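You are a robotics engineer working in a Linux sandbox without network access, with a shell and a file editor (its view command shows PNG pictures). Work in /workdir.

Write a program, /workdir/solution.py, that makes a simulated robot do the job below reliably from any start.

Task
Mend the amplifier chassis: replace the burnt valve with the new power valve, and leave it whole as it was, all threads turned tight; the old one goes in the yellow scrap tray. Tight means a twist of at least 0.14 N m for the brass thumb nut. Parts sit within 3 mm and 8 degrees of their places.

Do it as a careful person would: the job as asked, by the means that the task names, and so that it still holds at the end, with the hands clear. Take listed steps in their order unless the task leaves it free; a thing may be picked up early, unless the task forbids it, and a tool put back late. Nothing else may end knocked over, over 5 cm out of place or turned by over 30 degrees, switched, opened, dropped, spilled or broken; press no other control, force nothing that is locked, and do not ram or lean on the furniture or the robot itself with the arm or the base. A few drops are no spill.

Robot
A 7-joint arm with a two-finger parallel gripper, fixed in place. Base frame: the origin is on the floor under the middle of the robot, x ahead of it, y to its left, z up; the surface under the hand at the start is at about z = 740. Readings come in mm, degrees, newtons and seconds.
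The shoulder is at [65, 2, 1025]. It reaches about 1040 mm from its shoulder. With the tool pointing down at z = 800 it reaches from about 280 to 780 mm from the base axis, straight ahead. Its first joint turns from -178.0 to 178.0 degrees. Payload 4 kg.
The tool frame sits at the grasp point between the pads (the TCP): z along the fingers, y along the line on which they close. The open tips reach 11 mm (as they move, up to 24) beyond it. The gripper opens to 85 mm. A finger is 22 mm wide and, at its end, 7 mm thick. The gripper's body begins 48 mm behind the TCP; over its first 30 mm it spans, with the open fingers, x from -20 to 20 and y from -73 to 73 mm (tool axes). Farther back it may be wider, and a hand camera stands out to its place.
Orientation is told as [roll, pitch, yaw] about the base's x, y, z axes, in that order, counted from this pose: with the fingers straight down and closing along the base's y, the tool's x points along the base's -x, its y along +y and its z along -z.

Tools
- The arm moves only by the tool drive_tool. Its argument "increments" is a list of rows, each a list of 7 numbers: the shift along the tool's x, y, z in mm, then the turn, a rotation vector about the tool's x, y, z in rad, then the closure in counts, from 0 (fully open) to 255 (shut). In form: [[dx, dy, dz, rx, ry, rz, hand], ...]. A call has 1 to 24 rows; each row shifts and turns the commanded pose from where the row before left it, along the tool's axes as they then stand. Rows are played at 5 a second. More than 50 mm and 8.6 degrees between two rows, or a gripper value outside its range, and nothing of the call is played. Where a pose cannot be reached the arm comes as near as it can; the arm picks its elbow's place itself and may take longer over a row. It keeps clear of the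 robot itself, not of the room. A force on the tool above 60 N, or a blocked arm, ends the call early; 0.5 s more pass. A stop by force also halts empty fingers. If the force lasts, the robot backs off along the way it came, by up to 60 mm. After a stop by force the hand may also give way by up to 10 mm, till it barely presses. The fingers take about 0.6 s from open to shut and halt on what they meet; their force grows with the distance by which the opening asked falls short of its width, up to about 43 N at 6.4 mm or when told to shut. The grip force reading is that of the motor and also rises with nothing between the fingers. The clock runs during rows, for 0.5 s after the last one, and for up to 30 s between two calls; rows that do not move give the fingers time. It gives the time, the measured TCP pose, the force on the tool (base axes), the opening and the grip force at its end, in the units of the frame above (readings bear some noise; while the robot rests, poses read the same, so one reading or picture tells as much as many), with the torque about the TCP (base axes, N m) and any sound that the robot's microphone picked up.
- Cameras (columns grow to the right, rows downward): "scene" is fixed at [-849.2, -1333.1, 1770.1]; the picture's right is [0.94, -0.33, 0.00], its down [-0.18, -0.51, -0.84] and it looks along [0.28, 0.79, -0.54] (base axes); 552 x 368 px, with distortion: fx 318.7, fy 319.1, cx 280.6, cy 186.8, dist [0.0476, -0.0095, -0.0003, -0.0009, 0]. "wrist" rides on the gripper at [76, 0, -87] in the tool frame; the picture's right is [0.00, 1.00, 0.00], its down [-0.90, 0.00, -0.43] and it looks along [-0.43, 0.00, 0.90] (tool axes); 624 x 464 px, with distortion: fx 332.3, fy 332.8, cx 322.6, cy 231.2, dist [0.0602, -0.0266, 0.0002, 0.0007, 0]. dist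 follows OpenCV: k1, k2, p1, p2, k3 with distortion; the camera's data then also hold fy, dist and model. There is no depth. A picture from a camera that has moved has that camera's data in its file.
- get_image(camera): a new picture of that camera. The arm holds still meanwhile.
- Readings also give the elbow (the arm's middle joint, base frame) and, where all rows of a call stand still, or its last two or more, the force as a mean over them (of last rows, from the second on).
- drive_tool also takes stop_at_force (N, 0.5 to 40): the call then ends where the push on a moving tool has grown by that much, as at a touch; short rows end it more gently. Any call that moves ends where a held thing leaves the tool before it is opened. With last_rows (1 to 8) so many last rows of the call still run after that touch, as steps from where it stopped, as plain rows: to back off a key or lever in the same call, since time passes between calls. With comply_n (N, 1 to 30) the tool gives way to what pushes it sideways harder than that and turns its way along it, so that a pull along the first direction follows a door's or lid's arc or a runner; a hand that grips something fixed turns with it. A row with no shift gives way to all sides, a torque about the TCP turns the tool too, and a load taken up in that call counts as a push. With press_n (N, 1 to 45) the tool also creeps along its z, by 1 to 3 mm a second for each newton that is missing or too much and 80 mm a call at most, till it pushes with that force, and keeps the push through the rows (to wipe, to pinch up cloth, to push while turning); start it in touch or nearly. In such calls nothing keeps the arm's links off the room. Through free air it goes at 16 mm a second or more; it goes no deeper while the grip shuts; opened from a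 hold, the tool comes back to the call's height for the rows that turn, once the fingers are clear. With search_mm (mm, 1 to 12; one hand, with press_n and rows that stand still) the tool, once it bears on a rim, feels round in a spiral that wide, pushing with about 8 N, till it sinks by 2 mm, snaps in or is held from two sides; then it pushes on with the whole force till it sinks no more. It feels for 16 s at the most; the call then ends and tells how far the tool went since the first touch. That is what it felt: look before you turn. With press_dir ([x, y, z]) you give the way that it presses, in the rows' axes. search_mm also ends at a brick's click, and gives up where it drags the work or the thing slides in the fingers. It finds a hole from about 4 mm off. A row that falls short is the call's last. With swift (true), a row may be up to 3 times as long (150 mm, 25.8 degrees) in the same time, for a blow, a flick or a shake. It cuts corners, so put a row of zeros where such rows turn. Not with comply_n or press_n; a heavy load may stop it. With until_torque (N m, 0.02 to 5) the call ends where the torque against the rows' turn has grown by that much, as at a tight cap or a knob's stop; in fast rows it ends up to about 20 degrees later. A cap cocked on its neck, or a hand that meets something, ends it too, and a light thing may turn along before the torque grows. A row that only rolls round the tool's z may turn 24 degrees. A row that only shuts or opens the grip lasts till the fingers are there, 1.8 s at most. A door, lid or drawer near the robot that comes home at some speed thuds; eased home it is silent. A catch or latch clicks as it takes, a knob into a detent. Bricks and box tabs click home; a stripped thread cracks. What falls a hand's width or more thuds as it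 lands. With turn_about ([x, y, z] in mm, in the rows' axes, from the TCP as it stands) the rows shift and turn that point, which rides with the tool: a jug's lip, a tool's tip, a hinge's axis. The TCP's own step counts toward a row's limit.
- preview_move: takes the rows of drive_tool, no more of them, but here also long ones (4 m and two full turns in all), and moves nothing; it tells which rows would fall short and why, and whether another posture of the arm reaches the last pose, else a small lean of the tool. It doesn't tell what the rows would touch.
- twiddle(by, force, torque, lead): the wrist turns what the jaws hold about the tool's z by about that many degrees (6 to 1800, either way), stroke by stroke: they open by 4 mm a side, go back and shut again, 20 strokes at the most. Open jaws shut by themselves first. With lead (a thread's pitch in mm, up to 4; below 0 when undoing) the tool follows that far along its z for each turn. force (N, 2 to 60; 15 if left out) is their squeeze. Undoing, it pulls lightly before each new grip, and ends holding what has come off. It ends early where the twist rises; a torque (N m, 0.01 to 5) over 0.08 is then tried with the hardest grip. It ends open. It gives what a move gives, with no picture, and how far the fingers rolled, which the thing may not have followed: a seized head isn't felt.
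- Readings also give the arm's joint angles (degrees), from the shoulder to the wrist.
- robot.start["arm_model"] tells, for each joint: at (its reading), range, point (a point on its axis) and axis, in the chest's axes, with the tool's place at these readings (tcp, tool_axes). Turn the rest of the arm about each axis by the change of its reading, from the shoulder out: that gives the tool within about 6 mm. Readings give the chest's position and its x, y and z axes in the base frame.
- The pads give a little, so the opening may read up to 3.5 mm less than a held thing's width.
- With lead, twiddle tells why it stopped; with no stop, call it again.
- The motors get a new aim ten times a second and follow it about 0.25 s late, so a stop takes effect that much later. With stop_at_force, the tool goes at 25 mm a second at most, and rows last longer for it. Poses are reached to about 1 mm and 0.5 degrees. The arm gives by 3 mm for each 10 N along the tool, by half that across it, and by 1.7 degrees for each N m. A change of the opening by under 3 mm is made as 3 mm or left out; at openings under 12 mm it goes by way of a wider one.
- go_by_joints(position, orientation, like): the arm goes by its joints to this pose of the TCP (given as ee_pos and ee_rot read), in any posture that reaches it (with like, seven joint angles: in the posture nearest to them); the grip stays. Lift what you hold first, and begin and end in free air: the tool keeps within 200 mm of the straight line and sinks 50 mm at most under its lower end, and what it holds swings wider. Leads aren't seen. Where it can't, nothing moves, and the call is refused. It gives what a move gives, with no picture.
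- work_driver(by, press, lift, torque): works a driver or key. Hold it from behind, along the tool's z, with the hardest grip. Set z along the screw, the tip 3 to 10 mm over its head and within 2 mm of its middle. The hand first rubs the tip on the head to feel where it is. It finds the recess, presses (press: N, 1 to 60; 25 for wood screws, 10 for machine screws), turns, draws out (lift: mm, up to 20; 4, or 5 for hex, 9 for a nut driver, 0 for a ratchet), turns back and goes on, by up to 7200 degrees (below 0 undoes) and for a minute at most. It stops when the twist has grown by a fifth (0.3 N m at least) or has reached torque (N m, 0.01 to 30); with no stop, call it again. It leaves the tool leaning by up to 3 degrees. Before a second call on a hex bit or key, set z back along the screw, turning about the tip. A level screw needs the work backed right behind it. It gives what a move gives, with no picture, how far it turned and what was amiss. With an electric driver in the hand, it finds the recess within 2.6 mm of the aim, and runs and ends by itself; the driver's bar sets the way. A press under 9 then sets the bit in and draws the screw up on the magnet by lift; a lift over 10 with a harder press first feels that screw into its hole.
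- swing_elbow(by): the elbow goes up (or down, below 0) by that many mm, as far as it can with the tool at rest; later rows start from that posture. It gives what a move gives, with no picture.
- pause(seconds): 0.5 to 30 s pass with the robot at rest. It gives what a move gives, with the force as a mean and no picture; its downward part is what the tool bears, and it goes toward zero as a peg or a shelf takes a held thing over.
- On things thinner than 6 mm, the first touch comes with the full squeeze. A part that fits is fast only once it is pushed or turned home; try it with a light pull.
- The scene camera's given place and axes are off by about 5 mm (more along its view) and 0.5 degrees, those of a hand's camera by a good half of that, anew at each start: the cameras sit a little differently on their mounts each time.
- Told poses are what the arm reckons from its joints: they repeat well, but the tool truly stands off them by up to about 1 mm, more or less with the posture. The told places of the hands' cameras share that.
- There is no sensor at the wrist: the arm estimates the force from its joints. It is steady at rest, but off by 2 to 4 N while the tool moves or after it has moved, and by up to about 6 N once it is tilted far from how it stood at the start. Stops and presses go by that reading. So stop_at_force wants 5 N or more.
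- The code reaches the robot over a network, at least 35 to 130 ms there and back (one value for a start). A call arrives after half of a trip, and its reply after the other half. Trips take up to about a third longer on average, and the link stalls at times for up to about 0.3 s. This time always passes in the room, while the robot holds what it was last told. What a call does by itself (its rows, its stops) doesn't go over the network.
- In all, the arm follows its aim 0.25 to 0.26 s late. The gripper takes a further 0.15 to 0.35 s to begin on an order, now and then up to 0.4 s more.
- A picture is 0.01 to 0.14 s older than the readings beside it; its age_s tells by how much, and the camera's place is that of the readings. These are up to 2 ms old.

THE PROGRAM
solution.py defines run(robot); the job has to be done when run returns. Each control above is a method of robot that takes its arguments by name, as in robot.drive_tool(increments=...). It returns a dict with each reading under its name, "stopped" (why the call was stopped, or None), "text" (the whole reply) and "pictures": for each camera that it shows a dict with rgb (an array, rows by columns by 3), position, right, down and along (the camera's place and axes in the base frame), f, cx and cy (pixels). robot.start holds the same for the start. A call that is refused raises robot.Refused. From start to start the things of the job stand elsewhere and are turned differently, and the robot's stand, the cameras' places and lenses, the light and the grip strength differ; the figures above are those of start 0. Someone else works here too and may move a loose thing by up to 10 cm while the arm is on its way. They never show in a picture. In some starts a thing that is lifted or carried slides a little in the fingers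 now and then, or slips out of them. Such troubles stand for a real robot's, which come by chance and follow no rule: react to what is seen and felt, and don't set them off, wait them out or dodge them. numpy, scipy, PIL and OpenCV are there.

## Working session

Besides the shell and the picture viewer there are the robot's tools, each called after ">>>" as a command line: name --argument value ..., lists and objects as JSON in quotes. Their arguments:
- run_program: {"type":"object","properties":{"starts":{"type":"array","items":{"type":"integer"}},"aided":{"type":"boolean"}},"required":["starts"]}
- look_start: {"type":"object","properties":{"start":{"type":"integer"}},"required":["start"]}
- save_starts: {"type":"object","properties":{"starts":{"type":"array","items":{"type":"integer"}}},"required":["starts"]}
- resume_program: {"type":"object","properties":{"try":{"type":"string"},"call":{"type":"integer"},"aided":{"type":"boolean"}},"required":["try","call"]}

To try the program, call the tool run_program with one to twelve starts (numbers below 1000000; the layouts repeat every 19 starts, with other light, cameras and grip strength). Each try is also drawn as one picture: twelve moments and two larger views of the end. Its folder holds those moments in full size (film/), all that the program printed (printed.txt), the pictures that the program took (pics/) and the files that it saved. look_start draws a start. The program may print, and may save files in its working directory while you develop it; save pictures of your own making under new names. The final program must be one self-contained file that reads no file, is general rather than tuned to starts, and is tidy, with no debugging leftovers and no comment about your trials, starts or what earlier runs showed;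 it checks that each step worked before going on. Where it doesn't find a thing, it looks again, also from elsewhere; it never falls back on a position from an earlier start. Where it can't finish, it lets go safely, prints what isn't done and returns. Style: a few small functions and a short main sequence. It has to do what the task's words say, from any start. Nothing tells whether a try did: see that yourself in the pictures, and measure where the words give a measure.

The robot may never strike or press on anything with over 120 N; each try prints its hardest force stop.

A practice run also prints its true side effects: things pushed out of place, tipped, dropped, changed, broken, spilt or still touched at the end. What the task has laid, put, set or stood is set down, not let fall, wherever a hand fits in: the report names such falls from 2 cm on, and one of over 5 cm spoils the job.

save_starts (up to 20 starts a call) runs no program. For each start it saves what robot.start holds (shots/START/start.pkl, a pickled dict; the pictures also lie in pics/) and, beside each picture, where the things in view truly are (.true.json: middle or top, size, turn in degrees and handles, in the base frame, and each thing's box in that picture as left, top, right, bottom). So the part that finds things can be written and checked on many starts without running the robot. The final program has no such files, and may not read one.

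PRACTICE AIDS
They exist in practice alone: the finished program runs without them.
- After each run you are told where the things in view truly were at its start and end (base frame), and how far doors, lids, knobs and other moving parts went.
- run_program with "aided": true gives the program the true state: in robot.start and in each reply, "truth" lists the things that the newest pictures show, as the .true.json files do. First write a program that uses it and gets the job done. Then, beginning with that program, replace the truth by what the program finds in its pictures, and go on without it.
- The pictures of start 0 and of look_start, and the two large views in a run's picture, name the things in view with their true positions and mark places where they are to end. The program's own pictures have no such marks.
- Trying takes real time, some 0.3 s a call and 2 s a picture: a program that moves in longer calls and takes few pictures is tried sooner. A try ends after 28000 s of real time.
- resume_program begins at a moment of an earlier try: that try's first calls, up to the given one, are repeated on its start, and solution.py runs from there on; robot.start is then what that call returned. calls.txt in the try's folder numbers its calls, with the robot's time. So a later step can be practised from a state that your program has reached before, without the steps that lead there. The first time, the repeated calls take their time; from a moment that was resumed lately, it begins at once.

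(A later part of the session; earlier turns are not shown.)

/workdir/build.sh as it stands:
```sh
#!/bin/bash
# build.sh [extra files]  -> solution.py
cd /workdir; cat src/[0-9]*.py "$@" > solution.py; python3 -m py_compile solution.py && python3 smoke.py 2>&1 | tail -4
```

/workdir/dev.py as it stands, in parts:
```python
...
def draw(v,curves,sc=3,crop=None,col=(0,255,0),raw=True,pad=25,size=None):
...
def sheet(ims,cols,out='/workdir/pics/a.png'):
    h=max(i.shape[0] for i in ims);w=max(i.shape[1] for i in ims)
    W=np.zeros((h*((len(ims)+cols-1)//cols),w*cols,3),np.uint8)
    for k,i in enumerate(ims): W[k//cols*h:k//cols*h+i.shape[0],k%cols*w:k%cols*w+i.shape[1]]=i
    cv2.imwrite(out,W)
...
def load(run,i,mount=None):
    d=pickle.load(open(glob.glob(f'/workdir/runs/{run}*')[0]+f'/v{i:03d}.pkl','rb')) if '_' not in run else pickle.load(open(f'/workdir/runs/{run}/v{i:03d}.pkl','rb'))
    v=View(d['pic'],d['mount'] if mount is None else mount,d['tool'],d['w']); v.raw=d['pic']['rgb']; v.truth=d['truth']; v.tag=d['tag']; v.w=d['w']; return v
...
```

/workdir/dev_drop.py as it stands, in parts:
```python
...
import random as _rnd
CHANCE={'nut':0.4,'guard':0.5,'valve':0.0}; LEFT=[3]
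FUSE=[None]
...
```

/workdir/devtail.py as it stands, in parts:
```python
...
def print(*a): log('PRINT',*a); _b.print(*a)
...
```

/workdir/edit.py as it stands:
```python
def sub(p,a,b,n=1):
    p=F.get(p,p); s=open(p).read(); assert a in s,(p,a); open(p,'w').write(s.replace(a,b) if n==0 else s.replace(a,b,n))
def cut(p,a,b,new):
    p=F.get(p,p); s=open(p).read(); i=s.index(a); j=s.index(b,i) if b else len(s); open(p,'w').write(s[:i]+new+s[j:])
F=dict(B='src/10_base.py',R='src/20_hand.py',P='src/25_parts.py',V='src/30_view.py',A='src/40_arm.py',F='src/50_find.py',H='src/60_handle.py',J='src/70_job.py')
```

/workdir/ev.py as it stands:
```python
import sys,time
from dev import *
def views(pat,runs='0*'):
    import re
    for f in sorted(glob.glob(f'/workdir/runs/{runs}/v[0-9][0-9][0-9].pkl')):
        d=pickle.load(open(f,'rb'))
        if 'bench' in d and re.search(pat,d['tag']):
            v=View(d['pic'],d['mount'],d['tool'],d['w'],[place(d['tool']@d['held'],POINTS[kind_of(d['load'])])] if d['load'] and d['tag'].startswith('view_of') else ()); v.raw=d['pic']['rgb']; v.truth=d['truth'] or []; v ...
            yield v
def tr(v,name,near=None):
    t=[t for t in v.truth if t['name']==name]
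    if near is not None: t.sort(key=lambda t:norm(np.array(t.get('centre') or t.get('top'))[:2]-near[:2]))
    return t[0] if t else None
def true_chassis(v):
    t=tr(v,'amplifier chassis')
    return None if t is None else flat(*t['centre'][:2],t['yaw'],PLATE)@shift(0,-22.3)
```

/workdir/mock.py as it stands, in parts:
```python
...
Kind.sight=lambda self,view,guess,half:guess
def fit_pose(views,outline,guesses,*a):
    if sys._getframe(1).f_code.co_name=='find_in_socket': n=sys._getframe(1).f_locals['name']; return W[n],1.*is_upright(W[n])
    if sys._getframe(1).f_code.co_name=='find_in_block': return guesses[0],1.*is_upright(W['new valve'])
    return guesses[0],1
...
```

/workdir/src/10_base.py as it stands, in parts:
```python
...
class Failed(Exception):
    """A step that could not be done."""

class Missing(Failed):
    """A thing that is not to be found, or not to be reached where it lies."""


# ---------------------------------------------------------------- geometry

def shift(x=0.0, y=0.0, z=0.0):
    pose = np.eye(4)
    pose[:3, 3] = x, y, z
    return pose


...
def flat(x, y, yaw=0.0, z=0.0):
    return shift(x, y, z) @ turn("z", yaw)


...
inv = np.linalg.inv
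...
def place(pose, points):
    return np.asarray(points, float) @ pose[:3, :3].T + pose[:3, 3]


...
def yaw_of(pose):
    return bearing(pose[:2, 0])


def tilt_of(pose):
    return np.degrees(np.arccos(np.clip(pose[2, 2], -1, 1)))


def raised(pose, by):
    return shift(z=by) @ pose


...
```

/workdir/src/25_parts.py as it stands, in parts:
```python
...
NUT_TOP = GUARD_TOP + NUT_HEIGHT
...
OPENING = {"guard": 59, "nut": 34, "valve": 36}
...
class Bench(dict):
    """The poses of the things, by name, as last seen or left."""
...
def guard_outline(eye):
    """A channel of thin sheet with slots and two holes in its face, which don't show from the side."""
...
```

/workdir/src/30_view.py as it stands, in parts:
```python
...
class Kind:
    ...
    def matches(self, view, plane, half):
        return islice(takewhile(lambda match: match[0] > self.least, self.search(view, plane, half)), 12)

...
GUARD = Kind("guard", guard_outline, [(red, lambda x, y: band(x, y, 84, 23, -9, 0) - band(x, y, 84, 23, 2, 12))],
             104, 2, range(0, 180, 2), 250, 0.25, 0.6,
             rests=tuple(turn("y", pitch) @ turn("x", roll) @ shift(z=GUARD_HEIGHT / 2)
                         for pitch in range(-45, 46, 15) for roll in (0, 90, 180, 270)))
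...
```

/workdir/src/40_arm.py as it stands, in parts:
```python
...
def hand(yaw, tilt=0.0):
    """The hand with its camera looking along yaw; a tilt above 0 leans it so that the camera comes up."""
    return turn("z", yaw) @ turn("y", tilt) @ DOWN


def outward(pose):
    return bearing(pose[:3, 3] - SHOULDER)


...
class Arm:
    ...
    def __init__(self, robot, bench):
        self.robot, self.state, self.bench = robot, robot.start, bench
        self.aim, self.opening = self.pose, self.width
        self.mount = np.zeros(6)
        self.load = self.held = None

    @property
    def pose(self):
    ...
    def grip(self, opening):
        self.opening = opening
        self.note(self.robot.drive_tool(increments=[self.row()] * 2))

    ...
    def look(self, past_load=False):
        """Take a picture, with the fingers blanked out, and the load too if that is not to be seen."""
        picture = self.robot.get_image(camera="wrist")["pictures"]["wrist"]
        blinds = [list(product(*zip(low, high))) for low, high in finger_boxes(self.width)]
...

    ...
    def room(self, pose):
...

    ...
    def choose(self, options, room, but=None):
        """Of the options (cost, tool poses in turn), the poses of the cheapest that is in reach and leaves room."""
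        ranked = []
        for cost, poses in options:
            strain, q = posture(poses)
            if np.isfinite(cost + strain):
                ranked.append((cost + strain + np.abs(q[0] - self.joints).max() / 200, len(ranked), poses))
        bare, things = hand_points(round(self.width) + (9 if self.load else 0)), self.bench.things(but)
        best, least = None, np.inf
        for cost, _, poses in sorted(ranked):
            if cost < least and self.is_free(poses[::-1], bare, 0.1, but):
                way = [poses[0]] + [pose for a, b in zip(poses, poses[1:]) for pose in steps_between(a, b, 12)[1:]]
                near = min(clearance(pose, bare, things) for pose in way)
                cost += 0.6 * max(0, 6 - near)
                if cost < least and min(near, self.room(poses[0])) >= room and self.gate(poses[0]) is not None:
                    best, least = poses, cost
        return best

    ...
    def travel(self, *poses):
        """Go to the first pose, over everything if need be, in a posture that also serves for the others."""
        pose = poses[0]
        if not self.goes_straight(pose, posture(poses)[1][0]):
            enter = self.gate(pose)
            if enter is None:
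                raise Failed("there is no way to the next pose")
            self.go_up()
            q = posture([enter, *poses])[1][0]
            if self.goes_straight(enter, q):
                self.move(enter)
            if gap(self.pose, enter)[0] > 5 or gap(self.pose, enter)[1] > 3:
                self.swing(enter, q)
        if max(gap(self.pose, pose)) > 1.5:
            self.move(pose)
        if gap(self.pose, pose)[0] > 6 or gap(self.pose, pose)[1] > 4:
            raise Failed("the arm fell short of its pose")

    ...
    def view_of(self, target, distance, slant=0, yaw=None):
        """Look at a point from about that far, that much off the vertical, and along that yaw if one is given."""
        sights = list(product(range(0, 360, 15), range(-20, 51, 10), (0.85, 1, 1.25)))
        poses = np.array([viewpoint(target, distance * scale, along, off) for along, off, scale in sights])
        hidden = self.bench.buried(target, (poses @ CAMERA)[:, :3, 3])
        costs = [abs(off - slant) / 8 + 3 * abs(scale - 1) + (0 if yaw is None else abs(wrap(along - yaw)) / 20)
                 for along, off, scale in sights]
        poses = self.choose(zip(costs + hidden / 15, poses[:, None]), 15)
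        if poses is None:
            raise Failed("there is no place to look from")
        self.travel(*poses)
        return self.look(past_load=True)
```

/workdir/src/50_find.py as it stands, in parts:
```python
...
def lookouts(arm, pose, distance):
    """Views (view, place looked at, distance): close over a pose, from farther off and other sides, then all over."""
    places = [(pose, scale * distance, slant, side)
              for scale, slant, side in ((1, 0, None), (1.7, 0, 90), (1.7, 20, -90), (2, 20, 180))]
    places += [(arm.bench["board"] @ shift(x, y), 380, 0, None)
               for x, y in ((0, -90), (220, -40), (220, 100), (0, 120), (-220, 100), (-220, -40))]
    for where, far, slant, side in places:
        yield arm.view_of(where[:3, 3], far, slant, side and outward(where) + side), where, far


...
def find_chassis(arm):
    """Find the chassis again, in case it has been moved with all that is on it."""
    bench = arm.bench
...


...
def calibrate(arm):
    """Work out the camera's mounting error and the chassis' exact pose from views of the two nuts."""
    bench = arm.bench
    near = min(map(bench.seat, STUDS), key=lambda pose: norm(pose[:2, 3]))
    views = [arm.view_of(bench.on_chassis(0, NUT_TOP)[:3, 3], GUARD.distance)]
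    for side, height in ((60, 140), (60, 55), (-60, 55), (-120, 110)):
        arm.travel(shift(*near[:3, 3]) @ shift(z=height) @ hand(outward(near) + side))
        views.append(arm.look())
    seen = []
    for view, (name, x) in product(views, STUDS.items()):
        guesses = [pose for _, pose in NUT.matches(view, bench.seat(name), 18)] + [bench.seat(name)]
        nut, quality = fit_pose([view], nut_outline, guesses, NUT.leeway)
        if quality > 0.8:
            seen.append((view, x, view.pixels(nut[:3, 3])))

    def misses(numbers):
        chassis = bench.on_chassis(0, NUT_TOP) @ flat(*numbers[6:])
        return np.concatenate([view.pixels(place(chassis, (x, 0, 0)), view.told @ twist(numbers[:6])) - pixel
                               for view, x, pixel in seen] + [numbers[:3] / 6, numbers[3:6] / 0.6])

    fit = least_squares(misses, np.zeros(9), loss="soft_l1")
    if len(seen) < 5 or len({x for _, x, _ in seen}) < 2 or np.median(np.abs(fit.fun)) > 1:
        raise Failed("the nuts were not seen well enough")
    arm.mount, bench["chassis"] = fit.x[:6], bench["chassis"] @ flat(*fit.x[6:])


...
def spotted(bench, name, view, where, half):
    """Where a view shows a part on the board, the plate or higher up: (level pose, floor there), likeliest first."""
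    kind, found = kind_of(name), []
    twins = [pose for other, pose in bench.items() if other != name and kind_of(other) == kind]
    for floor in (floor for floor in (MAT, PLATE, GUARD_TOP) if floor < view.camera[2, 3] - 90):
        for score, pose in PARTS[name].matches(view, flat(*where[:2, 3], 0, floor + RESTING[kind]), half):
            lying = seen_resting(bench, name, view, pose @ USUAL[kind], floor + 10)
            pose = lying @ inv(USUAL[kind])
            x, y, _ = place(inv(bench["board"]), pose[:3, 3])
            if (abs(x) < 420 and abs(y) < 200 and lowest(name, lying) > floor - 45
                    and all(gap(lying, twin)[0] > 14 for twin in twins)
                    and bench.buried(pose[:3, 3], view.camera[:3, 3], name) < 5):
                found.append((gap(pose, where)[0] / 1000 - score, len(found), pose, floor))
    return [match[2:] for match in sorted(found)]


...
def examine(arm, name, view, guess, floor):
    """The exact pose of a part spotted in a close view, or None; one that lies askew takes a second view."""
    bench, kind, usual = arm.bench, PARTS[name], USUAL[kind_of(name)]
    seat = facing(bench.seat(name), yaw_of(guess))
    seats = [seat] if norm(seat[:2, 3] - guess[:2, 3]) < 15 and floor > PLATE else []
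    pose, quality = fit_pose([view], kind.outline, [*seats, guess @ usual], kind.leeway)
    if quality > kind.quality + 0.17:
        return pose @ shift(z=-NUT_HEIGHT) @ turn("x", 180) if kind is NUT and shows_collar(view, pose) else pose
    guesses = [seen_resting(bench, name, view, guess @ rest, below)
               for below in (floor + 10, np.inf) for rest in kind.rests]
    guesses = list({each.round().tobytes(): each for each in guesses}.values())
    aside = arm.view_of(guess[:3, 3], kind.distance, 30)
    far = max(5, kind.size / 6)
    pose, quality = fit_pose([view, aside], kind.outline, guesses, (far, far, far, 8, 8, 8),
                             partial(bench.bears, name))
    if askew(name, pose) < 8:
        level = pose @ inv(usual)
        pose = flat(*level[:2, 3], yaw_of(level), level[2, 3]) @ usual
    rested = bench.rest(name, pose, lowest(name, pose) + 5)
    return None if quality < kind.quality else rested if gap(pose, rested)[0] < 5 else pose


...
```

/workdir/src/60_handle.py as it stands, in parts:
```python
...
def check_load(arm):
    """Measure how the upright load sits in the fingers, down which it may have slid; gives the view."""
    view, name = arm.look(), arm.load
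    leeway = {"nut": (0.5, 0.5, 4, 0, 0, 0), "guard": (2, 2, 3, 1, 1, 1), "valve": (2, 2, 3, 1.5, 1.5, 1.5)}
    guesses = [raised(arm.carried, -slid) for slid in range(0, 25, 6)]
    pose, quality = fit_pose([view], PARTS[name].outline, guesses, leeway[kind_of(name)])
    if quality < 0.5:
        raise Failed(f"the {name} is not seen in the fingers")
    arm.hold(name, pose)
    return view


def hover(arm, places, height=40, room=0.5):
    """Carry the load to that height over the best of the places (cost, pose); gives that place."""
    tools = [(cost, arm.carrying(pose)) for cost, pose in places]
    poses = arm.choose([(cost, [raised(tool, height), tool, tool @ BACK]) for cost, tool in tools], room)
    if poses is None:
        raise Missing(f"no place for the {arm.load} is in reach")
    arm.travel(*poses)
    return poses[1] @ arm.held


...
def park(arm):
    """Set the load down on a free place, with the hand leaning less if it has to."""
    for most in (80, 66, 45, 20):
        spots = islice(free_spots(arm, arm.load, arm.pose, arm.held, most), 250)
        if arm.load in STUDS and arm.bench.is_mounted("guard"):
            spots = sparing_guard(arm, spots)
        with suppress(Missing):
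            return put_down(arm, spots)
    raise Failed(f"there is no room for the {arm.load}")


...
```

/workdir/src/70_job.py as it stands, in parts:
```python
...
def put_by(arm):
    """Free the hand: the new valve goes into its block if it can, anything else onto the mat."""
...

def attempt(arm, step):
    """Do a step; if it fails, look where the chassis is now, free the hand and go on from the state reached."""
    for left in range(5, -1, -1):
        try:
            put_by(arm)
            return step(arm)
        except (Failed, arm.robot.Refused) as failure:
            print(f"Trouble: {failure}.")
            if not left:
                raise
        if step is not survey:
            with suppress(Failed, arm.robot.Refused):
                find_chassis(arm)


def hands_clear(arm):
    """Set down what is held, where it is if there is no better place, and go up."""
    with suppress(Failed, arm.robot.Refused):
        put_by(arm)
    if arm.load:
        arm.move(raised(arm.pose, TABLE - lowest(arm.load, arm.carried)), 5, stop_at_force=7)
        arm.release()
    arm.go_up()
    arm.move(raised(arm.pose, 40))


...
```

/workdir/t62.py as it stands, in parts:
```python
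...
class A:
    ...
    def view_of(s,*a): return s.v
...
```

```bash
cd /workdir && python3 - <<'E'
from edit import *
sub('B','''class Missing(Failed):
    """A thing that is not to be found, or not to be reached where it lies."""
''','''class Missing(Failed):
    """A thing that is not to be found, or not to be reached where it lies."""


class Blocked(Failed):
    """A place to which the arm has no way."""
''')
sub('A','raise Failed("there is no way to the next pose")','raise Blocked("there is no way to the next pose")',0)
sub('A','raise Failed("there is no place to look from")','raise Blocked("there is no place to look from")')
sub('H','raise Missing(f"no place for the {arm.load} is in reach")','raise Blocked(f"no place for the {arm.load} is in reach")')
sub('H','''        with suppress(Missing):
            return put_down''','''        with suppress(Blocked):
            return put_down''')
sub('F','''        yield arm.view_of(where[:3, 3], far, slant, side and outward(where) + side), where, far
''','''        with suppress(Blocked):
            yield arm.view_of(where[:3, 3], far, slant, side and outward(where) + side), where, far
''')
sub('F','''    for side, height in ((60, 140), (60, 55), (-60, 55), (-120, 110)):
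        arm.travel(shift(*near[:3, 3]) @ shift(z=height) @ hand(outward(near) + side))
        views.append(arm.look())
''','''    over = flat(*near[:2, 3], outward(near), NUT_TOP)
    for side, height in ((60, 140), (60, 55), (-60, 55), (-120, 110)):
        poses = arm.choose([(back / 5, [over @ shift(-back, 0, height) @ hand(side)]) for back in (0, 20, 40, 60)], 8)
        if poses:
            arm.travel(*poses)
            views.append(arm.look())
''')
sub('A','''        self.load = self.held = None
''','''        self.load = self.held = None
        self.whim, self.dice = 0, np.random.default_rng(0)
''')
sub('A','''        """Of the options (cost, tool poses in turn), the poses of the cheapest that is in reach and leaves room."""
''','''        """Of the options (cost, tool poses in turn), the poses of the cheapest that is in reach and leaves room.

        With a whim above 0 the costs are blurred by that much, so that a step that keeps failing is done another way.
        """
''')
sub('A','''                ranked.append((cost + strain + np.abs(q[0] - self.joints).max() / 200, len(ranked), poses))
''','''                cost += strain + np.abs(q[0] - self.joints).max() / 200 + self.whim * self.dice.random()
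                ranked.append((cost, len(ranked), poses))
''')
cut('J','def attempt(','def hands_clear','''def attempt(arm, step):
    """Do a step; if it fails, look where the chassis is now, free the hand and go on from the state reached."""
    for arm.whim in (0, 0, 2, 4, 6, 8):
        try:
            put_by(arm)
            return step(arm)
        except (Failed, arm.robot.Refused) as failure:
            print(f"Trouble: {failure}.")
        if step is not survey:
            with suppress(Failed, arm.robot.Refused):
                find_chassis(arm)
                if not arm.load:
                    arm.grip(OPENING["guard"])
    raise Failed("the step keeps failing")


''')
E
python3 t62.py; cat > t73.py <<'E'
from ev import *
run,i='023_start152',36
v=load(run,i); d=pickle.load(open(f'runs/{run}/v{i:03d}.pkl','rb')); p=d['tool']@d['held']; print(d['tag'])
ims=[]
for lee in ((2,2,3,1,1,1),(2,2,3,2,2,1),(2,2,3,3,3,1)):
    f,q=fit_pose([v],guard_outline,[raised(p,-s) for s in range(0,25,6)],lee); print(q,(f-p)[:3,3],tilt_of(f))
    ims.append(draw(v,[place(f,guard_outline(place(inv(f),v.camera[:3,3])).mean(1))],size=600,pad=45))
print(tr(v,'red valve guard'))
sheet(ims,3)
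E
python3 t73.py
```

```text
025_start172 view_of<find_lying<locate<locate [94.0, 521.0, 813.0] -14.0 91
   [100. 535. 822.] 164.0 805.0 (array([ 97., 522., 811.]), np.float64(166.0), np.float64(90.0), np.float64(-29.0)) 13.25067687034607
021_start141 view_of<record<carry_and_drop<guard [586.0, 266.0, 816.0] -93.0 85
   [596. 264. 767.] 88.0 750.0 (array([587., 265., 818.]), np.float64(87.0), np.float64(85.0), np.float64(35.0)) 18.620760917663574
025_start174 view_of<find_lying<locate<locate [220.0, -290.0, 749.0] -155.0 0
   [ 246. -280.  767.] 24.0 750.0 (array([ 231., -289.,  835.]), np.float64(30.0), np.float64(88.0), np.float64(67.0)) 8.938261985778809
check_load<fit_guard
0.853448275862069 [-1.21  0.34 -5.03] 0.45981656754089806
0.8879310344827587 [-1.19  0.34 -5.06] 0.5642071295496824
0.8879310344827587 [-1.19  0.32 -5.02] 0.5661985207078999
{'name': 'red valve guard', 'centre': [406.0, -79.0, 925.0], 'size': [168.0, 46.0, 17.0], 'yaw': -125.0, 'tilt': 0, 'foot_top_z': [916.0, 934.0]}
```

View /workdir/pics/a.png

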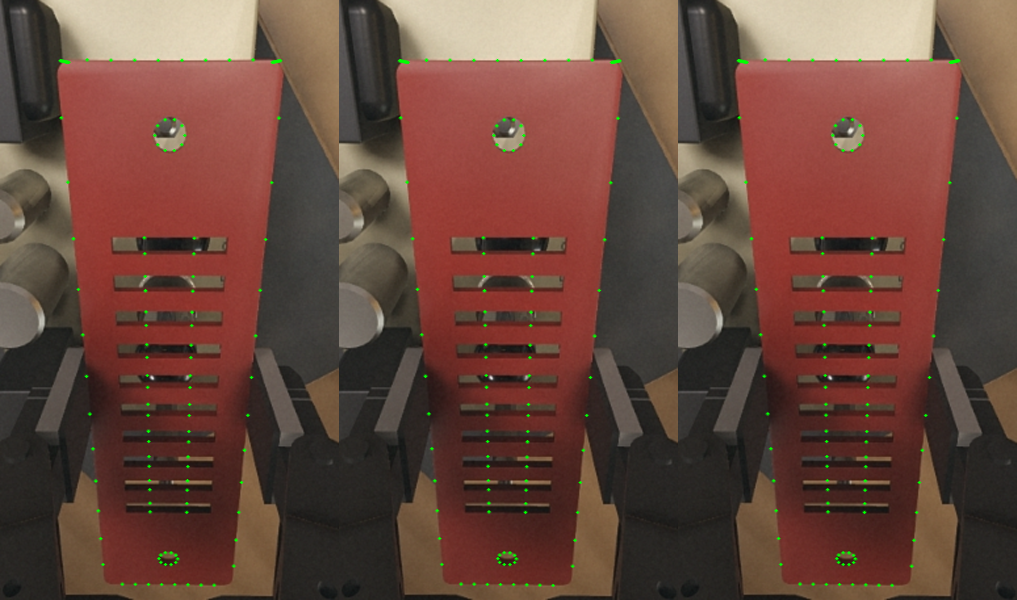

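```bash
cd /workdir && cat > t74.py <<'E'
from ev import *
ims=[]
for run,i in (('025_start174',30),('025_start174',31),('025_start174',32)):
    v=load(run,i); d=pickle.load(open(f'runs/{run}/v{i:03d}.pkl','rb')); b=Bench(d['bench']); t=tr(v,'red valve guard')
    c=np.array(t['centre']); p=flat(*c[:2],t['yaw'],757); print(t)
    for s,g in islice(GUARD.matches(v,flat(*c[:2],0,767),60),4): print(i,round(s,2),g[:3,3].round(),yaw_of(g).round())
    f,q=fit_pose([v],guard_outline,[p],GUARD.leeway); print(q,(f-p)[:3,3])
    ims.append(draw(v,[place(p,guard_outline(place(inv(p),v.camera[:3,3])).mean(1))],size=560,pad=100))
sheet(ims,3)
E
python3 t74.py
```

```text
{'name': 'red valve guard', 'centre': [220.0, -290.0, 749.0], 'size': [168.0, 46.0, 17.0], 'yaw': -155.0, 'tilt': 0, 'foot_top_z': [740.0, 757.0]}
30 0.5 [ 220. -298.  767.] 26.0
30 0.43 [ 240. -288.  767.] 26.0
30 0.42 [ 260. -280.  767.] 24.0
30 0.38 [ 200. -308.  767.] 28.0
0.9635036496350365 [ 1.3  -0.93  0.  ]
{'name': 'red valve guard', 'centre': [220.0, -290.0, 749.0], 'size': [168.0, 46.0, 17.0], 'yaw': -155.0, 'tilt': 0, 'foot_top_z': [740.0, 757.0]}
31 0.41 [ 206. -298.  767.] 26.0
31 0.39 [ 226. -288.  767.] 24.0
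31 0.38 [ 246. -280.  767.] 24.0
31 0.32 [ 266. -270.  767.] 24.0
0.9603960396039604 [ 1.36 -0.27  0.  ]
{'name': 'red valve guard', 'centre': [220.0, -290.0, 749.0], 'size': [168.0, 46.0, 17.0], 'yaw': -155.0, 'tilt': 0, 'foot_top_z': [740.0, 757.0]}
32 0.59 [ 212. -294.  767.] 22.0
32 0.5 [ 232. -286.  767.] 22.0
32 0.42 [ 252. -276.  767.] 24.0
32 0.42 [ 192. -302.  767.] 22.0
0.9090909090909091 [ 1.75 -0.37  0.  ]
```

View /workdir/pics/a.png

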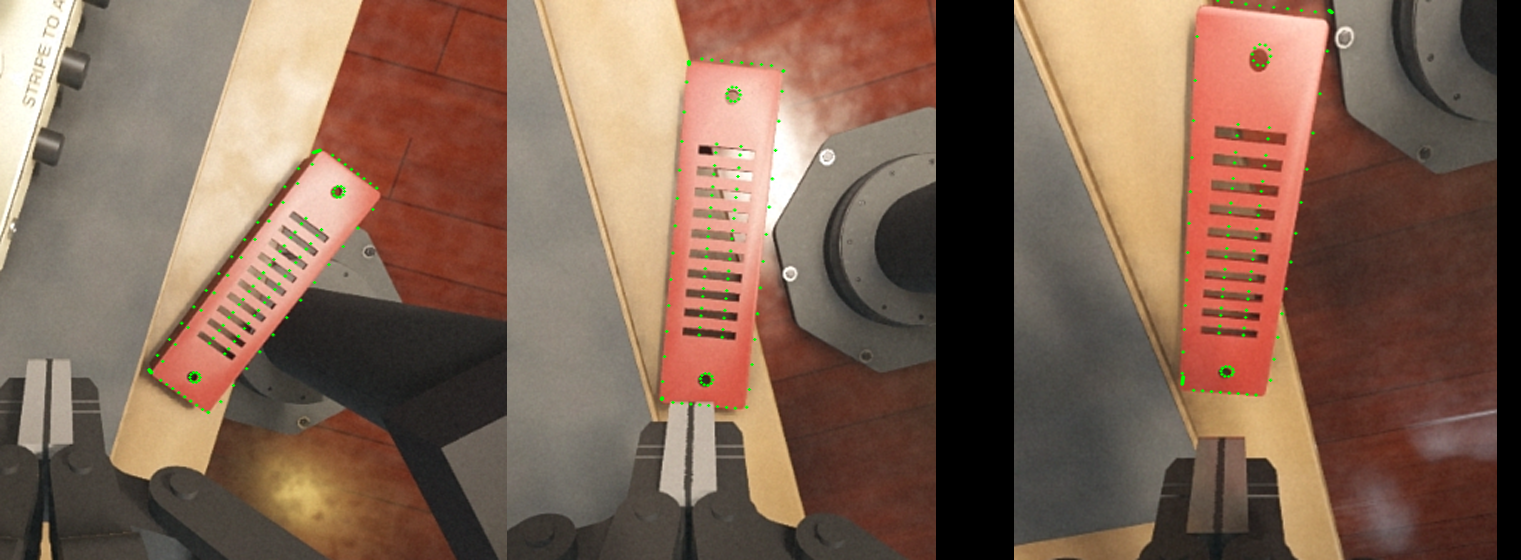

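```bash
cd /workdir && python3 - <<'E'
from edit import *
sub('F','abs(x) < 420 and abs(y) < 200','abs(x) < 450 and abs(y) < 220')
sub('F','''    pose, quality = fit_pose([view], kind.outline, [*seats, guess @ usual], kind.leeway)
''','''    slid = [guess @ shift(x) @ usual for x in (0, -10, 10, -20, 20) if abs(x) < kind.size / 5]
    pose, quality = fit_pose([view], kind.outline, seats + slid, kind.leeway)
''')
sub('H','"guard": (2, 2, 3, 1, 1, 1)','"guard": (2, 2, 3, 1.5, 1.5, 1)')
sub('mock.py',"def fit_pose(views,outline,guesses,*a):","def fit_pose(views,outline,guesses,*a):")
E
python3 t62.py; ./build.sh devtail.py dev_drop.py; cat smoke.py | head -30
```

```text
025_start172 view_of<find_lying<locate<locate [94.0, 521.0, 813.0] -14.0 91
   [100. 535. 822.] 164.0 805.0 (array([ 97., 522., 811.]), np.float64(166.0), np.float64(90.0), np.float64(-29.0)) 16.85901975631714
021_start141 view_of<record<carry_and_drop<guard [586.0, 266.0, 816.0] -93.0 85
   [596. 264. 767.] 88.0 750.0 (array([587., 265., 818.]), np.float64(87.0), np.float64(85.0), np.float64(35.0)) 25.400285720825195
025_start174 view_of<find_lying<locate<locate [220.0, -290.0, 749.0] -155.0 0
   [ 205. -298.  757.] 26.0 750.0 (array([ 221., -290.,  748.]), np.float64(25.0), np.float64(0.0), np.float64(0.0)) 0.1396772861480713
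Trouble: the arm fell short of its pose.
smoke ok
import pickle,runpy,os,tempfile
st=pickle.load(open('/workdir/shots/0/start.pkl','rb')); os.chdir(tempfile.mkdtemp())
class Done(BaseException): pass
class R:
    class Refused(Exception): pass
    start=st; n=0
    def get_image(s,camera): return st
    def any(s,**k):
        s.n+=1
        if s.n>3: raise Done
        return dict(st,stopped=None,text='',contact_force=[0,0,0],torque=[0,0,0],time_s=0)
    drive_tool=go_by_joints=any
try: runpy.run_path('/workdir/solution.py')['run'](R())
except Done: print('smoke ok')
```

```bash
cd /workdir && sed -i "s/CHANCE={'nut':0.4,'guard':0.5,'valve':0.0}; LEFT=\[3\]/CHANCE={'nut':0.0,'guard':0.5,'valve':0.35}; LEFT=[2]/" dev_drop.py && ./build.sh devtail.py dev_drop.py
```

```text
Trouble: the arm fell short of its pose.
smoke ok
```

>>> run_program --starts '[176,177,178,179,180,181,182,183,184,185,186,187]' --aided true

```text
start 176: the program ran to its end; ended at 952 s after 356 calls; force stops 0; side effects: none; picture: runs/026_start176/film.png
truly, at the start (base frame, mm): amplifier chassis middle [580.0, -130.0, 829.0], turned -48.0 degrees; red valve guard middle [563.0, -145.0, 885.0], turned -48.0 degrees; power valve middle [544.0, -124.0, 841.0], turned -48.0 degrees; power valve middle [699.0, -377.0, 765.0], turned -26.0 degrees; brass thumb nut middle [516.0, -93.0, 900.0], turned -48.0 degrees; brass thumb nut middle [610.0, -196.0, 900.0], turned -48.0 degrees; burnt valve middle [582.0, -165.0, 841.0], turned -48.0 degrees; yellow scrap tray inside top [513.0, -372.0, 754.0], turned -89.0 degrees; yellow scrap tray middle [513.0, -372.0, 762.0], turned -89.0 degrees
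truly, at the end (base frame, mm): amplifier chassis middle [580.0, -130.0, 829.0], turned -48.0 degrees; red valve guard middle [564.0, -146.0, 885.0], turned -47.0 degrees; power valve middle [544.0, -125.0, 841.0], turned -48.0 degrees; power valve middle [581.0, -167.0, 841.0], turned -48.0 degrees; burnt valve middle [514.0, -374.0, 769.0], turned 12.0 degrees; yellow scrap tray inside top [514.0, -377.0, 754.0], turned -88.0 degrees; yellow scrap tray middle [514.0, -377.0, 762.0], turned -88.0 degrees; amplifier board middle [586.0, -149.0, 753.0], turned -89.0 degrees; amplifier leaflet middle [884.0, -254.0, 873.0], turned -97.0 degrees
truly, parts that move: brown carton right bottom flap turns from 90 (shut) to 0 (open) degrees: 1 at the start, 1 to 1 on the way, 1 at the end; brown carton front bottom flap turns from 90 (shut) to 0 (open) degrees: 0.2 at the start, 0.2 to 0.2 on the way, 0.2 at the end
Trouble: the new valve slipped out of the fingers.
Trouble: the new valve slipped out of the fingers.
The amplifier is mended.

start 177: the program ran to its end; ended at 1137 s after 472 calls; force stops 0; side effects: va burnt on the floor; va burnt was dropped, not set down; picture: runs/026_start177/film.png
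truly, at the start (base frame, mm): amplifier chassis middle [153.0, 527.0, 829.0], turned -43.0 degrees; red valve guard middle [138.0, 510.0, 885.0], turned -43.0 degrees; power valve middle [117.0, 529.0, 841.0], turned -43.0 degrees; power valve middle [437.0, 469.0, 765.0], turned 33.0 degrees; brass thumb nut middle [87.0, 558.0, 900.0], turned -43.0 degrees; brass thumb nut middle [189.0, 463.0, 900.0], turned -43.0 degrees; burnt valve middle [158.0, 491.0, 841.0], turned -43.0 degrees; yellow scrap tray inside top [339.0, 355.0, 754.0], turned 122.0 degrees; amplifier board middle [207.0, 549.0, 753.0], turned -48.0 degrees
truly, at the end (base frame, mm): amplifier chassis middle [153.0, 527.0, 829.0], turned -43.0 degrees; red valve guard middle [252.0, 641.0, 759.0], turned -48.0 degrees; power valve middle [117.0, 530.0, 841.0], turned -43.0 degrees; power valve middle [389.0, 437.0, 798.0], turned -42.0 degrees; brass thumb nut middle [10.0, 666.0, 756.0], turned -24.0 degrees; brass thumb nut middle [328.0, 467.0, 756.0], turned 54.0 degrees; burnt valve middle [70.0, 396.0, 15.0], turned 125.0 degrees; yellow scrap tray inside top [339.0, 356.0, 754.0], turned 122.0 degrees; yellow scrap tray middle [339.0, 356.0, 762.0], turned 122.0 degrees; amplifier board middle [207.0, 549.0, 753.0], turned -48.0 degrees; amplifier leaflet middle [417.0, 749.0, 873.0], turned -42.0 degrees
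Trouble: the guard slipped out of the fingers.
Trouble: the burnt valve slipped out of the fingers.
Trouble: no place for the new valve is in reach.
Trouble: no place for the new valve is in reach.
Trouble: no place for the new valve is in reach.
Trouble: no place for the new valve is in reach.
Trouble: no place for the new valve is in reach.
Trouble: no place for the new valve is in reach.
Not done: plug in the new valve; put the guard back; tighten the left nut; tighten the right nut; see the burnt valve lie in the tray.

start 178: the program ran to its end; ended at 983 s after 381 calls; force stops 0; side effects: none; picture: runs/026_start178/film.png
truly, at the start (base frame, mm): amplifier chassis middle [318.0, -514.0, 829.0], turned -110.0 degrees; red valve guard middle [296.0, -506.0, 885.0], turned -110.0 degrees; power valve middle [306.0, -480.0, 841.0], turned -110.0 degrees; power valve middle [168.0, -760.0, 798.0], turned -133.0 degrees; brass thumb nut middle [321.0, -440.0, 900.0], turned -110.0 degrees; brass thumb nut middle [272.0, -572.0, 900.0], turned -110.0 degrees; burnt valve middle [287.0, -532.0, 841.0], turned -110.0 degrees; yellow scrap tray inside top [57.0, -681.0, 754.0], turned -133.0 degrees
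truly, at the end (base frame, mm): amplifier chassis middle [318.0, -513.0, 829.0], turned -110.0 degrees; red valve guard middle [296.0, -506.0, 885.0], turned -110.0 degrees; power valve middle [306.0, -479.0, 841.0], turned -110.0 degrees; power valve middle [287.0, -532.0, 841.0], turned -110.0 degrees; brass thumb nut middle [272.0, -571.0, 900.0], turned -138.0 degrees; burnt valve middle [65.0, -677.0, 769.0], turned -33.0 degrees; yellow scrap tray inside top [58.0, -680.0, 754.0], turned -133.0 degrees; yellow scrap tray middle [58.0, -680.0, 762.0], turned -133.0 degrees; amplifier board middle [263.0, -568.0, 753.0], turned -133.0 degrees
truly, parts that move: brown carton left bottom flap turns from 90 (shut) to 0 (open) degrees: -1.1 at the start, -1.1 to -1.1 on the way, -1.1 at the end; brown carton right bottom flap turns from 90 (shut) to 0 (open) degrees: 1 at the start, 1 to 1 on the way, 1 at the end
Trouble: the guard slipped out of the fingers.
Trouble: the new valve slipped out of the fingers.
Trouble: the guard is not where it should be.
The amplifier is mended.

start 179: the program ran to its end; ended at 975 s after 379 calls; force stops 0; side effects: none; picture: runs/026_start179/film.png
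truly, at the start (base frame, mm): amplifier chassis middle [512.0, 375.0, 829.0], turned -14.0 degrees; red valve guard middle [506.0, 353.0, 885.0], turned -14.0 degrees; power valve middle [479.0, 360.0, 841.0], turned -14.0 degrees; power valve middle [809.0, 246.0, 765.0], turned 26.0 degrees; brass thumb nut middle [438.0, 370.0, 900.0], turned -14.0 degrees; brass thumb nut middle [574.0, 336.0, 900.0], turned -14.0 degrees; burnt valve middle [533.0, 347.0, 841.0], turned -14.0 degrees; yellow scrap tray inside top [675.0, 119.0, 754.0], turned -45.0 degrees
truly, at the end (base frame, mm): amplifier chassis middle [511.0, 375.0, 829.0], turned -14.0 degrees; red valve guard middle [506.0, 354.0, 885.0], turned -14.0 degrees; power valve middle [478.0, 360.0, 841.0], turned -14.0 degrees; power valve middle [533.0, 346.0, 841.0], turned -14.0 degrees; burnt valve middle [669.0, 123.0, 769.0], turned 35.0 degrees; yellow scrap tray inside top [675.0, 119.0, 754.0], turned -45.0 degrees; yellow scrap tray middle [675.0, 119.0, 762.0], turned -45.0 degrees; amplifier board middle [571.0, 329.0, 753.0], turned -45.0 degrees; amplifier leaflet middle [803.0, 502.0, 873.0], turned -51.0 degrees
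truly, parts that move: brown carton right bottom flap turns from 90 (shut) to 0 (open) degrees: 1 at the start, 1 to 1 on the way, 1 at the end
Trouble: the guard slipped out of the fingers.
Trouble: the guard slipped out of the fingers.
Trouble: the left nut slipped out of the fingers.
The amplifier is mended.

start 180: the program ran to its end; ended at 965 s after 378 calls; force stops 0; side effects: none; picture: runs/026_start180/film.png
truly, at the start (base frame, mm): amplifier chassis middle [388.0, 383.0, 829.0], turned -28.0 degrees; red valve guard middle [378.0, 363.0, 885.0], turned -28.0 degrees; power valve middle [353.0, 376.0, 841.0], turned -28.0 degrees; power valve middle [725.0, 301.0, 765.0], turned -5.0 degrees; brass thumb nut middle [316.0, 396.0, 900.0], turned -28.0 degrees; brass thumb nut middle [440.0, 331.0, 900.0], turned -28.0 degrees; burnt valve middle [402.0, 350.0, 841.0], turned -28.0 degrees; yellow scrap tray inside top [584.0, 168.0, 754.0], turned -42.0 degrees
truly, at the end (base frame, mm): amplifier chassis middle [388.0, 382.0, 829.0], turned -27.0 degrees; red valve guard middle [377.0, 363.0, 885.0], turned -27.0 degrees; power valve middle [353.0, 375.0, 841.0], turned -27.0 degrees; power valve middle [402.0, 349.0, 842.0], turned -27.0 degrees; brass thumb nut middle [440.0, 330.0, 900.0], turned -69.0 degrees; burnt valve middle [581.0, 172.0, 769.0], turned 70.0 degrees; yellow scrap tray inside top [584.0, 167.0, 754.0], turned -42.0 degrees; yellow scrap tray middle [584.0, 167.0, 762.0], turned -42.0 degrees; amplifier board middle [468.0, 371.0, 753.0], turned -42.0 degrees; amplifier leaflet middle [698.0, 542.0, 873.0], turned -45.0 degrees
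Trouble: the guard slipped out of the fingers.
Trouble: the new valve slipped out of the fingers.
The amplifier is mended.

start 181: the program ran to its end; ended at 821 s after 296 calls; force stops 0; side effects: none; picture: runs/026_start181/film.png
truly, at the start (base frame, mm): amplifier chassis middle [546.0, 173.0, 829.0], turned 7.0 degrees; red valve guard middle [549.0, 151.0, 885.0], turned 7.0 degrees; power valve middle [521.0, 148.0, 841.0], turned 7.0 degrees; power valve middle [775.0, 25.0, 798.0], turned -46.0 degrees; brass thumb nut middle [479.0, 143.0, 900.0], turned 7.0 degrees; brass thumb nut middle [618.0, 159.0, 900.0], turned 7.0 degrees; burnt valve middle [576.0, 154.0, 841.0], turned 7.0 degrees; yellow scrap tray inside top [691.0, -82.0, 754.0], turned -46.0 degrees
truly, at the end (base frame, mm): amplifier chassis middle [547.0, 173.0, 829.0], turned 7.0 degrees; red valve guard middle [549.0, 151.0, 885.0], turned 7.0 degrees; power valve middle [521.0, 147.0, 841.0], turned 7.0 degrees; power valve middle [577.0, 154.0, 841.0], turned 7.0 degrees; burnt valve middle [692.0, -77.0, 769.0], turned 49.0 degrees; yellow scrap tray inside top [691.0, -82.0, 754.0], turned -46.0 degrees; yellow scrap tray middle [691.0, -82.0, 762.0], turned -46.0 degrees; amplifier board middle [589.0, 129.0, 753.0], turned -46.0 degrees; amplifier leaflet middle [754.0, 361.0, 873.0], turned -49.0 degrees
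Trouble: the burnt valve slipped out of the fingers.
Trouble: the burnt valve slipped out of the fingers.
The amplifier is mended.

start 182: the program ran to its end; ended at 956 s after 351 calls; force stops 0; side effects: va burnt was dropped, not set down; picture: runs/026_start182/film.png
truly, at the start (base frame, mm): amplifier chassis middle [503.0, 378.0, 829.0], turned -28.0 degrees; red valve guard middle [493.0, 358.0, 885.0], turned -28.0 degrees; power valve middle [468.0, 371.0, 841.0], turned -28.0 degrees; power valve middle [771.0, 251.0, 765.0], turned -152.0 degrees; brass thumb nut middle [431.0, 391.0, 900.0], turned -28.0 degrees; brass thumb nut middle [554.0, 325.0, 900.0], turned -28.0 degrees; burnt valve middle [517.0, 345.0, 841.0], turned -28.0 degrees; yellow scrap tray inside top [634.0, 95.0, 754.0], turned -46.0 degrees
truly, at the end (base frame, mm): amplifier chassis middle [503.0, 377.0, 829.0], turned -28.0 degrees; red valve guard middle [492.0, 358.0, 885.0], turned -28.0 degrees; power valve middle [467.0, 370.0, 841.0], turned -28.0 degrees; power valve middle [517.0, 344.0, 841.0], turned -28.0 degrees; burnt valve middle [641.0, 108.0, 769.0], turned -131.0 degrees; yellow scrap tray inside top [634.0, 95.0, 754.0], turned -46.0 degrees; yellow scrap tray middle [634.0, 95.0, 762.0], turned -46.0 degrees; amplifier board middle [532.0, 306.0, 753.0], turned -46.0 degrees; amplifier leaflet middle [727.0, 529.0, 873.0], turned -50.0 degrees
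truly, parts that move: brown carton right bottom flap turns from 90 (shut) to 0 (open) degrees: 1 at the start, 1 to 1 on the way, 1 at the end; brown carton left bottom flap turns from 90 (shut) to 0 (open) degrees: -1.1 at the start, -1.1 to -1.1 on the way, -1.1 at the end
Trouble: the burnt valve slipped out of the fingers.
Trouble: the burnt valve slipped out of the fingers.
The amplifier is mended.

start 183: the program ran to its end; ended at 3619 s after 827 calls; force stops 0; side effects: none; picture: runs/026_start183/film.png
truly, at the start (base frame, mm): amplifier chassis middle [309.0, 468.0, 829.0], turned -54.0 degrees; red valve guard middle [290.0, 454.0, 885.0], turned -54.0 degrees; power valve middle [274.0, 477.0, 841.0], turned -54.0 degrees; power valve middle [585.0, 317.0, 765.0], turned -3.0 degrees; burnt valve middle [307.0, 432.0, 841.0], turned -54.0 degrees; yellow scrap tray inside top [446.0, 194.0, 754.0], turned -46.0 degrees; yellow scrap tray middle [446.0, 194.0, 762.0], turned -46.0 degrees; amplifier board middle [347.0, 406.0, 753.0], turned -46.0 degrees
truly, at the end (base frame, mm): amplifier chassis middle [309.0, 468.0, 829.0], turned -54.0 degrees; red valve guard middle [614.0, 327.0, 773.0], turned -143.0 degrees; power valve middle [274.0, 477.0, 841.0], turned -54.0 degrees; power valve middle [565.0, 246.0, 769.0], turned -172.0 degrees; brass thumb nut middle [117.0, 544.0, 756.0], turned -33.0 degrees; brass thumb nut middle [367.0, 285.0, 756.0], turned 120.0 degrees; burnt valve middle [307.0, 432.0, 841.0], turned -54.0 degrees; yellow scrap tray inside top [446.0, 194.0, 754.0], turned -46.0 degrees; amplifier board middle [347.0, 406.0, 753.0], turned -46.0 degrees; amplifier leaflet middle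 [531.0, 641.0, 873.0], turned -40.0 degrees
Trouble: the guard slipped out of the fingers.
Trouble: the guard slipped out of the fingers.
Trouble: the guard was not found.
Trouble: the guard was not found.
Trouble: the guard was not found.
Trouble: the guard was not found.
Not done: take off the guard; tell which valve is burnt; take out the burnt valve; have both nuts at hand; plug in the new valve; put the guard back; tighten the left nut; tighten the right nut; see the burnt valve lie in the tray.

start 184: the program ran to its end; ended at 1414 s after 434 calls; force stops 0; side effects: none; picture: runs/026_start184/film.png
truly, at the start (base frame, mm): amplifier chassis middle [384.0, -478.0, 829.0], turned -143.0 degrees; red valve guard middle [370.0, -460.0, 885.0], turned -143.0 degrees; power valve middle [392.0, -443.0, 841.0], turned -143.0 degrees; power valve middle [215.0, -837.0, 765.0], turned 81.0 degrees; brass thumb nut middle [426.0, -417.0, 900.0], turned -143.0 degrees; brass thumb nut middle [314.0, -502.0, 900.0], turned -143.0 degrees; burnt valve middle [348.0, -477.0, 841.0], turned -143.0 degrees; yellow scrap tray inside top [97.0, -705.0, 754.0], turned -133.0 degrees
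truly, at the end (base frame, mm): amplifier chassis middle [384.0, -477.0, 829.0], turned -143.0 degrees; red valve guard middle [293.0, -529.0, 831.0], turned -168.0 degrees; power valve middle [392.0, -443.0, 841.0], turned -143.0 degrees; power valve middle [347.0, -476.0, 841.0], turned -143.0 degrees; brass thumb nut middle [576.0, -463.0, 756.0], turned 171.0 degrees; brass thumb nut middle [156.0, -594.0, 756.0], turned -125.0 degrees; burnt valve middle [106.0, -707.0, 769.0], turned -43.0 degrees; yellow scrap tray inside top [97.0, -705.0, 754.0], turned -133.0 degrees; amplifier board middle [303.0, -593.0, 753.0], turned -133.0 degrees; amplifier leaflet middle [534.0, -764.0, 873.0], turned -136.0 degrees; yellow scrap tray middle [97.0, -705.0, 762.0], turned -133.0 degrees
Trouble: the guard slipped out of the fingers.
Trouble: the guard is not where it should be.
Trouble: the guard is not where it should be.
Trouble: the guard was not found.
Trouble: the guard is not where it should be.
Trouble: the guard is not where it should be.
Not done: put the guard back; tighten the left nut; tighten the right nut; see the burnt valve lie in the tray.

start 185: the program ran to its end; ended at 879 s after 321 calls; force stops 0; side effects: none; picture: runs/026_start185/film.png
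truly, at the start (base frame, mm): amplifier chassis middle [510.0, -198.0, 829.0], turned -101.0 degrees; red valve guard middle [488.0, -194.0, 885.0], turned -101.0 degrees; power valve middle [493.0, -166.0, 841.0], turned -101.0 degrees; power valve middle [636.0, -454.0, 765.0], turned -147.0 degrees; brass thumb nut middle [502.0, -125.0, 900.0], turned -101.0 degrees; burnt valve middle [482.0, -221.0, 841.0], turned -101.0 degrees; yellow scrap tray inside top [425.0, -432.0, 754.0], turned -90.0 degrees; amplifier board middle [500.0, -210.0, 753.0], turned -90.0 degrees; amplifier leaflet middle [784.0, -164.0, 873.0], turned -95.0 degrees
truly, at the end (base frame, mm): amplifier chassis middle [510.0, -198.0, 829.0], turned -101.0 degrees; red valve guard middle [488.0, -194.0, 885.0], turned -101.0 degrees; power valve middle [494.0, -166.0, 841.0], turned -101.0 degrees; power valve middle [483.0, -222.0, 842.0], turned -101.0 degrees; brass thumb nut middle [474.0, -263.0, 900.0], turned 161.0 degrees; burnt valve middle [431.0, -426.0, 769.0], turned 9.0 degrees; yellow scrap tray inside top [426.0, -432.0, 754.0], turned -90.0 degrees; yellow scrap tray middle [426.0, -432.0, 762.0], turned -90.0 degrees; amplifier board middle [501.0, -210.0, 753.0], turned -90.0 degrees; amplifier leaflet middle [784.0, -164.0, 873.0], turned -95.0 degrees
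truly, parts that move: brown carton right bottom flap turns from 90 (shut) to 0 (open) degrees: 1 at the start, 1 to 1 on the way, 1 at the end; brown carton front bottom flap turns from 90 (shut) to 0 (open) degrees: 0.2 at the start, 0.2 to 0.2 on the way, 0.2 at the end
Trouble: the guard slipped out of the fingers.
Trouble: the guard slipped out of the fingers.
The amplifier is mended.

start 186: the program ran to its end; ended at 1014 s after 373 calls; force stops 0; side effects: none; picture: runs/026_start186/film.png
truly, at the start (base frame, mm): amplifier chassis middle [624.0, 257.0, 829.0], turned -44.0 degrees; red valve guard middle [608.0, 240.0, 885.0], turned -44.0 degrees; power valve middle [588.0, 260.0, 841.0], turned -44.0 degrees; power valve middle [761.0, -99.0, 765.0], turned -1.0 degrees; brass thumb nut middle [558.0, 289.0, 900.0], turned -44.0 degrees; burnt valve middle [629.0, 221.0, 841.0], turned -44.0 degrees; yellow scrap tray inside top [561.0, -89.0, 754.0], turned -89.0 degrees
truly, at the end (base frame, mm): amplifier chassis middle [624.0, 256.0, 829.0], turned -44.0 degrees; red valve guard middle [609.0, 240.0, 885.0], turned -44.0 degrees; power valve middle [588.0, 259.0, 841.0], turned -44.0 degrees; power valve middle [629.0, 221.0, 841.0], turned -44.0 degrees; burnt valve middle [568.0, -97.0, 769.0], turned 170.0 degrees; yellow scrap tray inside top [561.0, -90.0, 754.0], turned -89.0 degrees; yellow scrap tray middle [561.0, -90.0, 762.0], turned -89.0 degrees; amplifier board middle [633.0, 133.0, 753.0], turned -89.0 degrees
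Trouble: the nuts were not seen well enough.
Trouble: the nuts were not seen well enough.
Trouble: the guard slipped out of the fingers.
Trouble: the guard is not where it should be.
The amplifier is mended.

start 187: the program ran to its end; ended at 1115 s after 394 calls; force stops 0; side effects: none; picture: runs/026_start187/film.png
truly, at the start (base frame, mm): amplifier chassis middle [547.0, -414.0, 829.0], turned -97.0 degrees; red valve guard middle [525.0, -412.0, 885.0], turned -97.0 degrees; power valve middle [528.0, -384.0, 841.0], turned -97.0 degrees; power valve middle [408.0, -757.0, 765.0], turned 88.0 degrees; brass thumb nut middle [533.0, -342.0, 900.0], turned -97.0 degrees; burnt valve middle [521.0, -440.0, 841.0], turned -97.0 degrees; yellow scrap tray inside top [278.0, -606.0, 754.0], turned -135.0 degrees
truly, at the end (base frame, mm): amplifier chassis middle [548.0, -415.0, 829.0], turned -97.0 degrees; red valve guard middle [525.0, -412.0, 885.0], turned -97.0 degrees; power valve middle [528.0, -385.0, 841.0], turned -97.0 degrees; power valve middle [522.0, -440.0, 841.0], turned -97.0 degrees; burnt valve middle [287.0, -608.0, 769.0], turned -55.0 degrees; yellow scrap tray inside top [278.0, -607.0, 754.0], turned -135.0 degrees; yellow scrap tray middle [278.0, -607.0, 762.0], turned -135.0 degrees; amplifier board middle [488.0, -503.0, 753.0], turned -135.0 degrees
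truly, parts that move: brown carton right bottom flap turns from 90 (shut) to 0 (open) degrees: 1 at the start, 1 to 1 on the way, 1 at the end; brown carton left bottom flap turns from 90 (shut) to 0 (open) degrees: -1.1 at the start, -1.1 to -1.1 on the way, -1.1 at the end
Trouble: the guard slipped out of the fingers.
The amplifier is mended.
```

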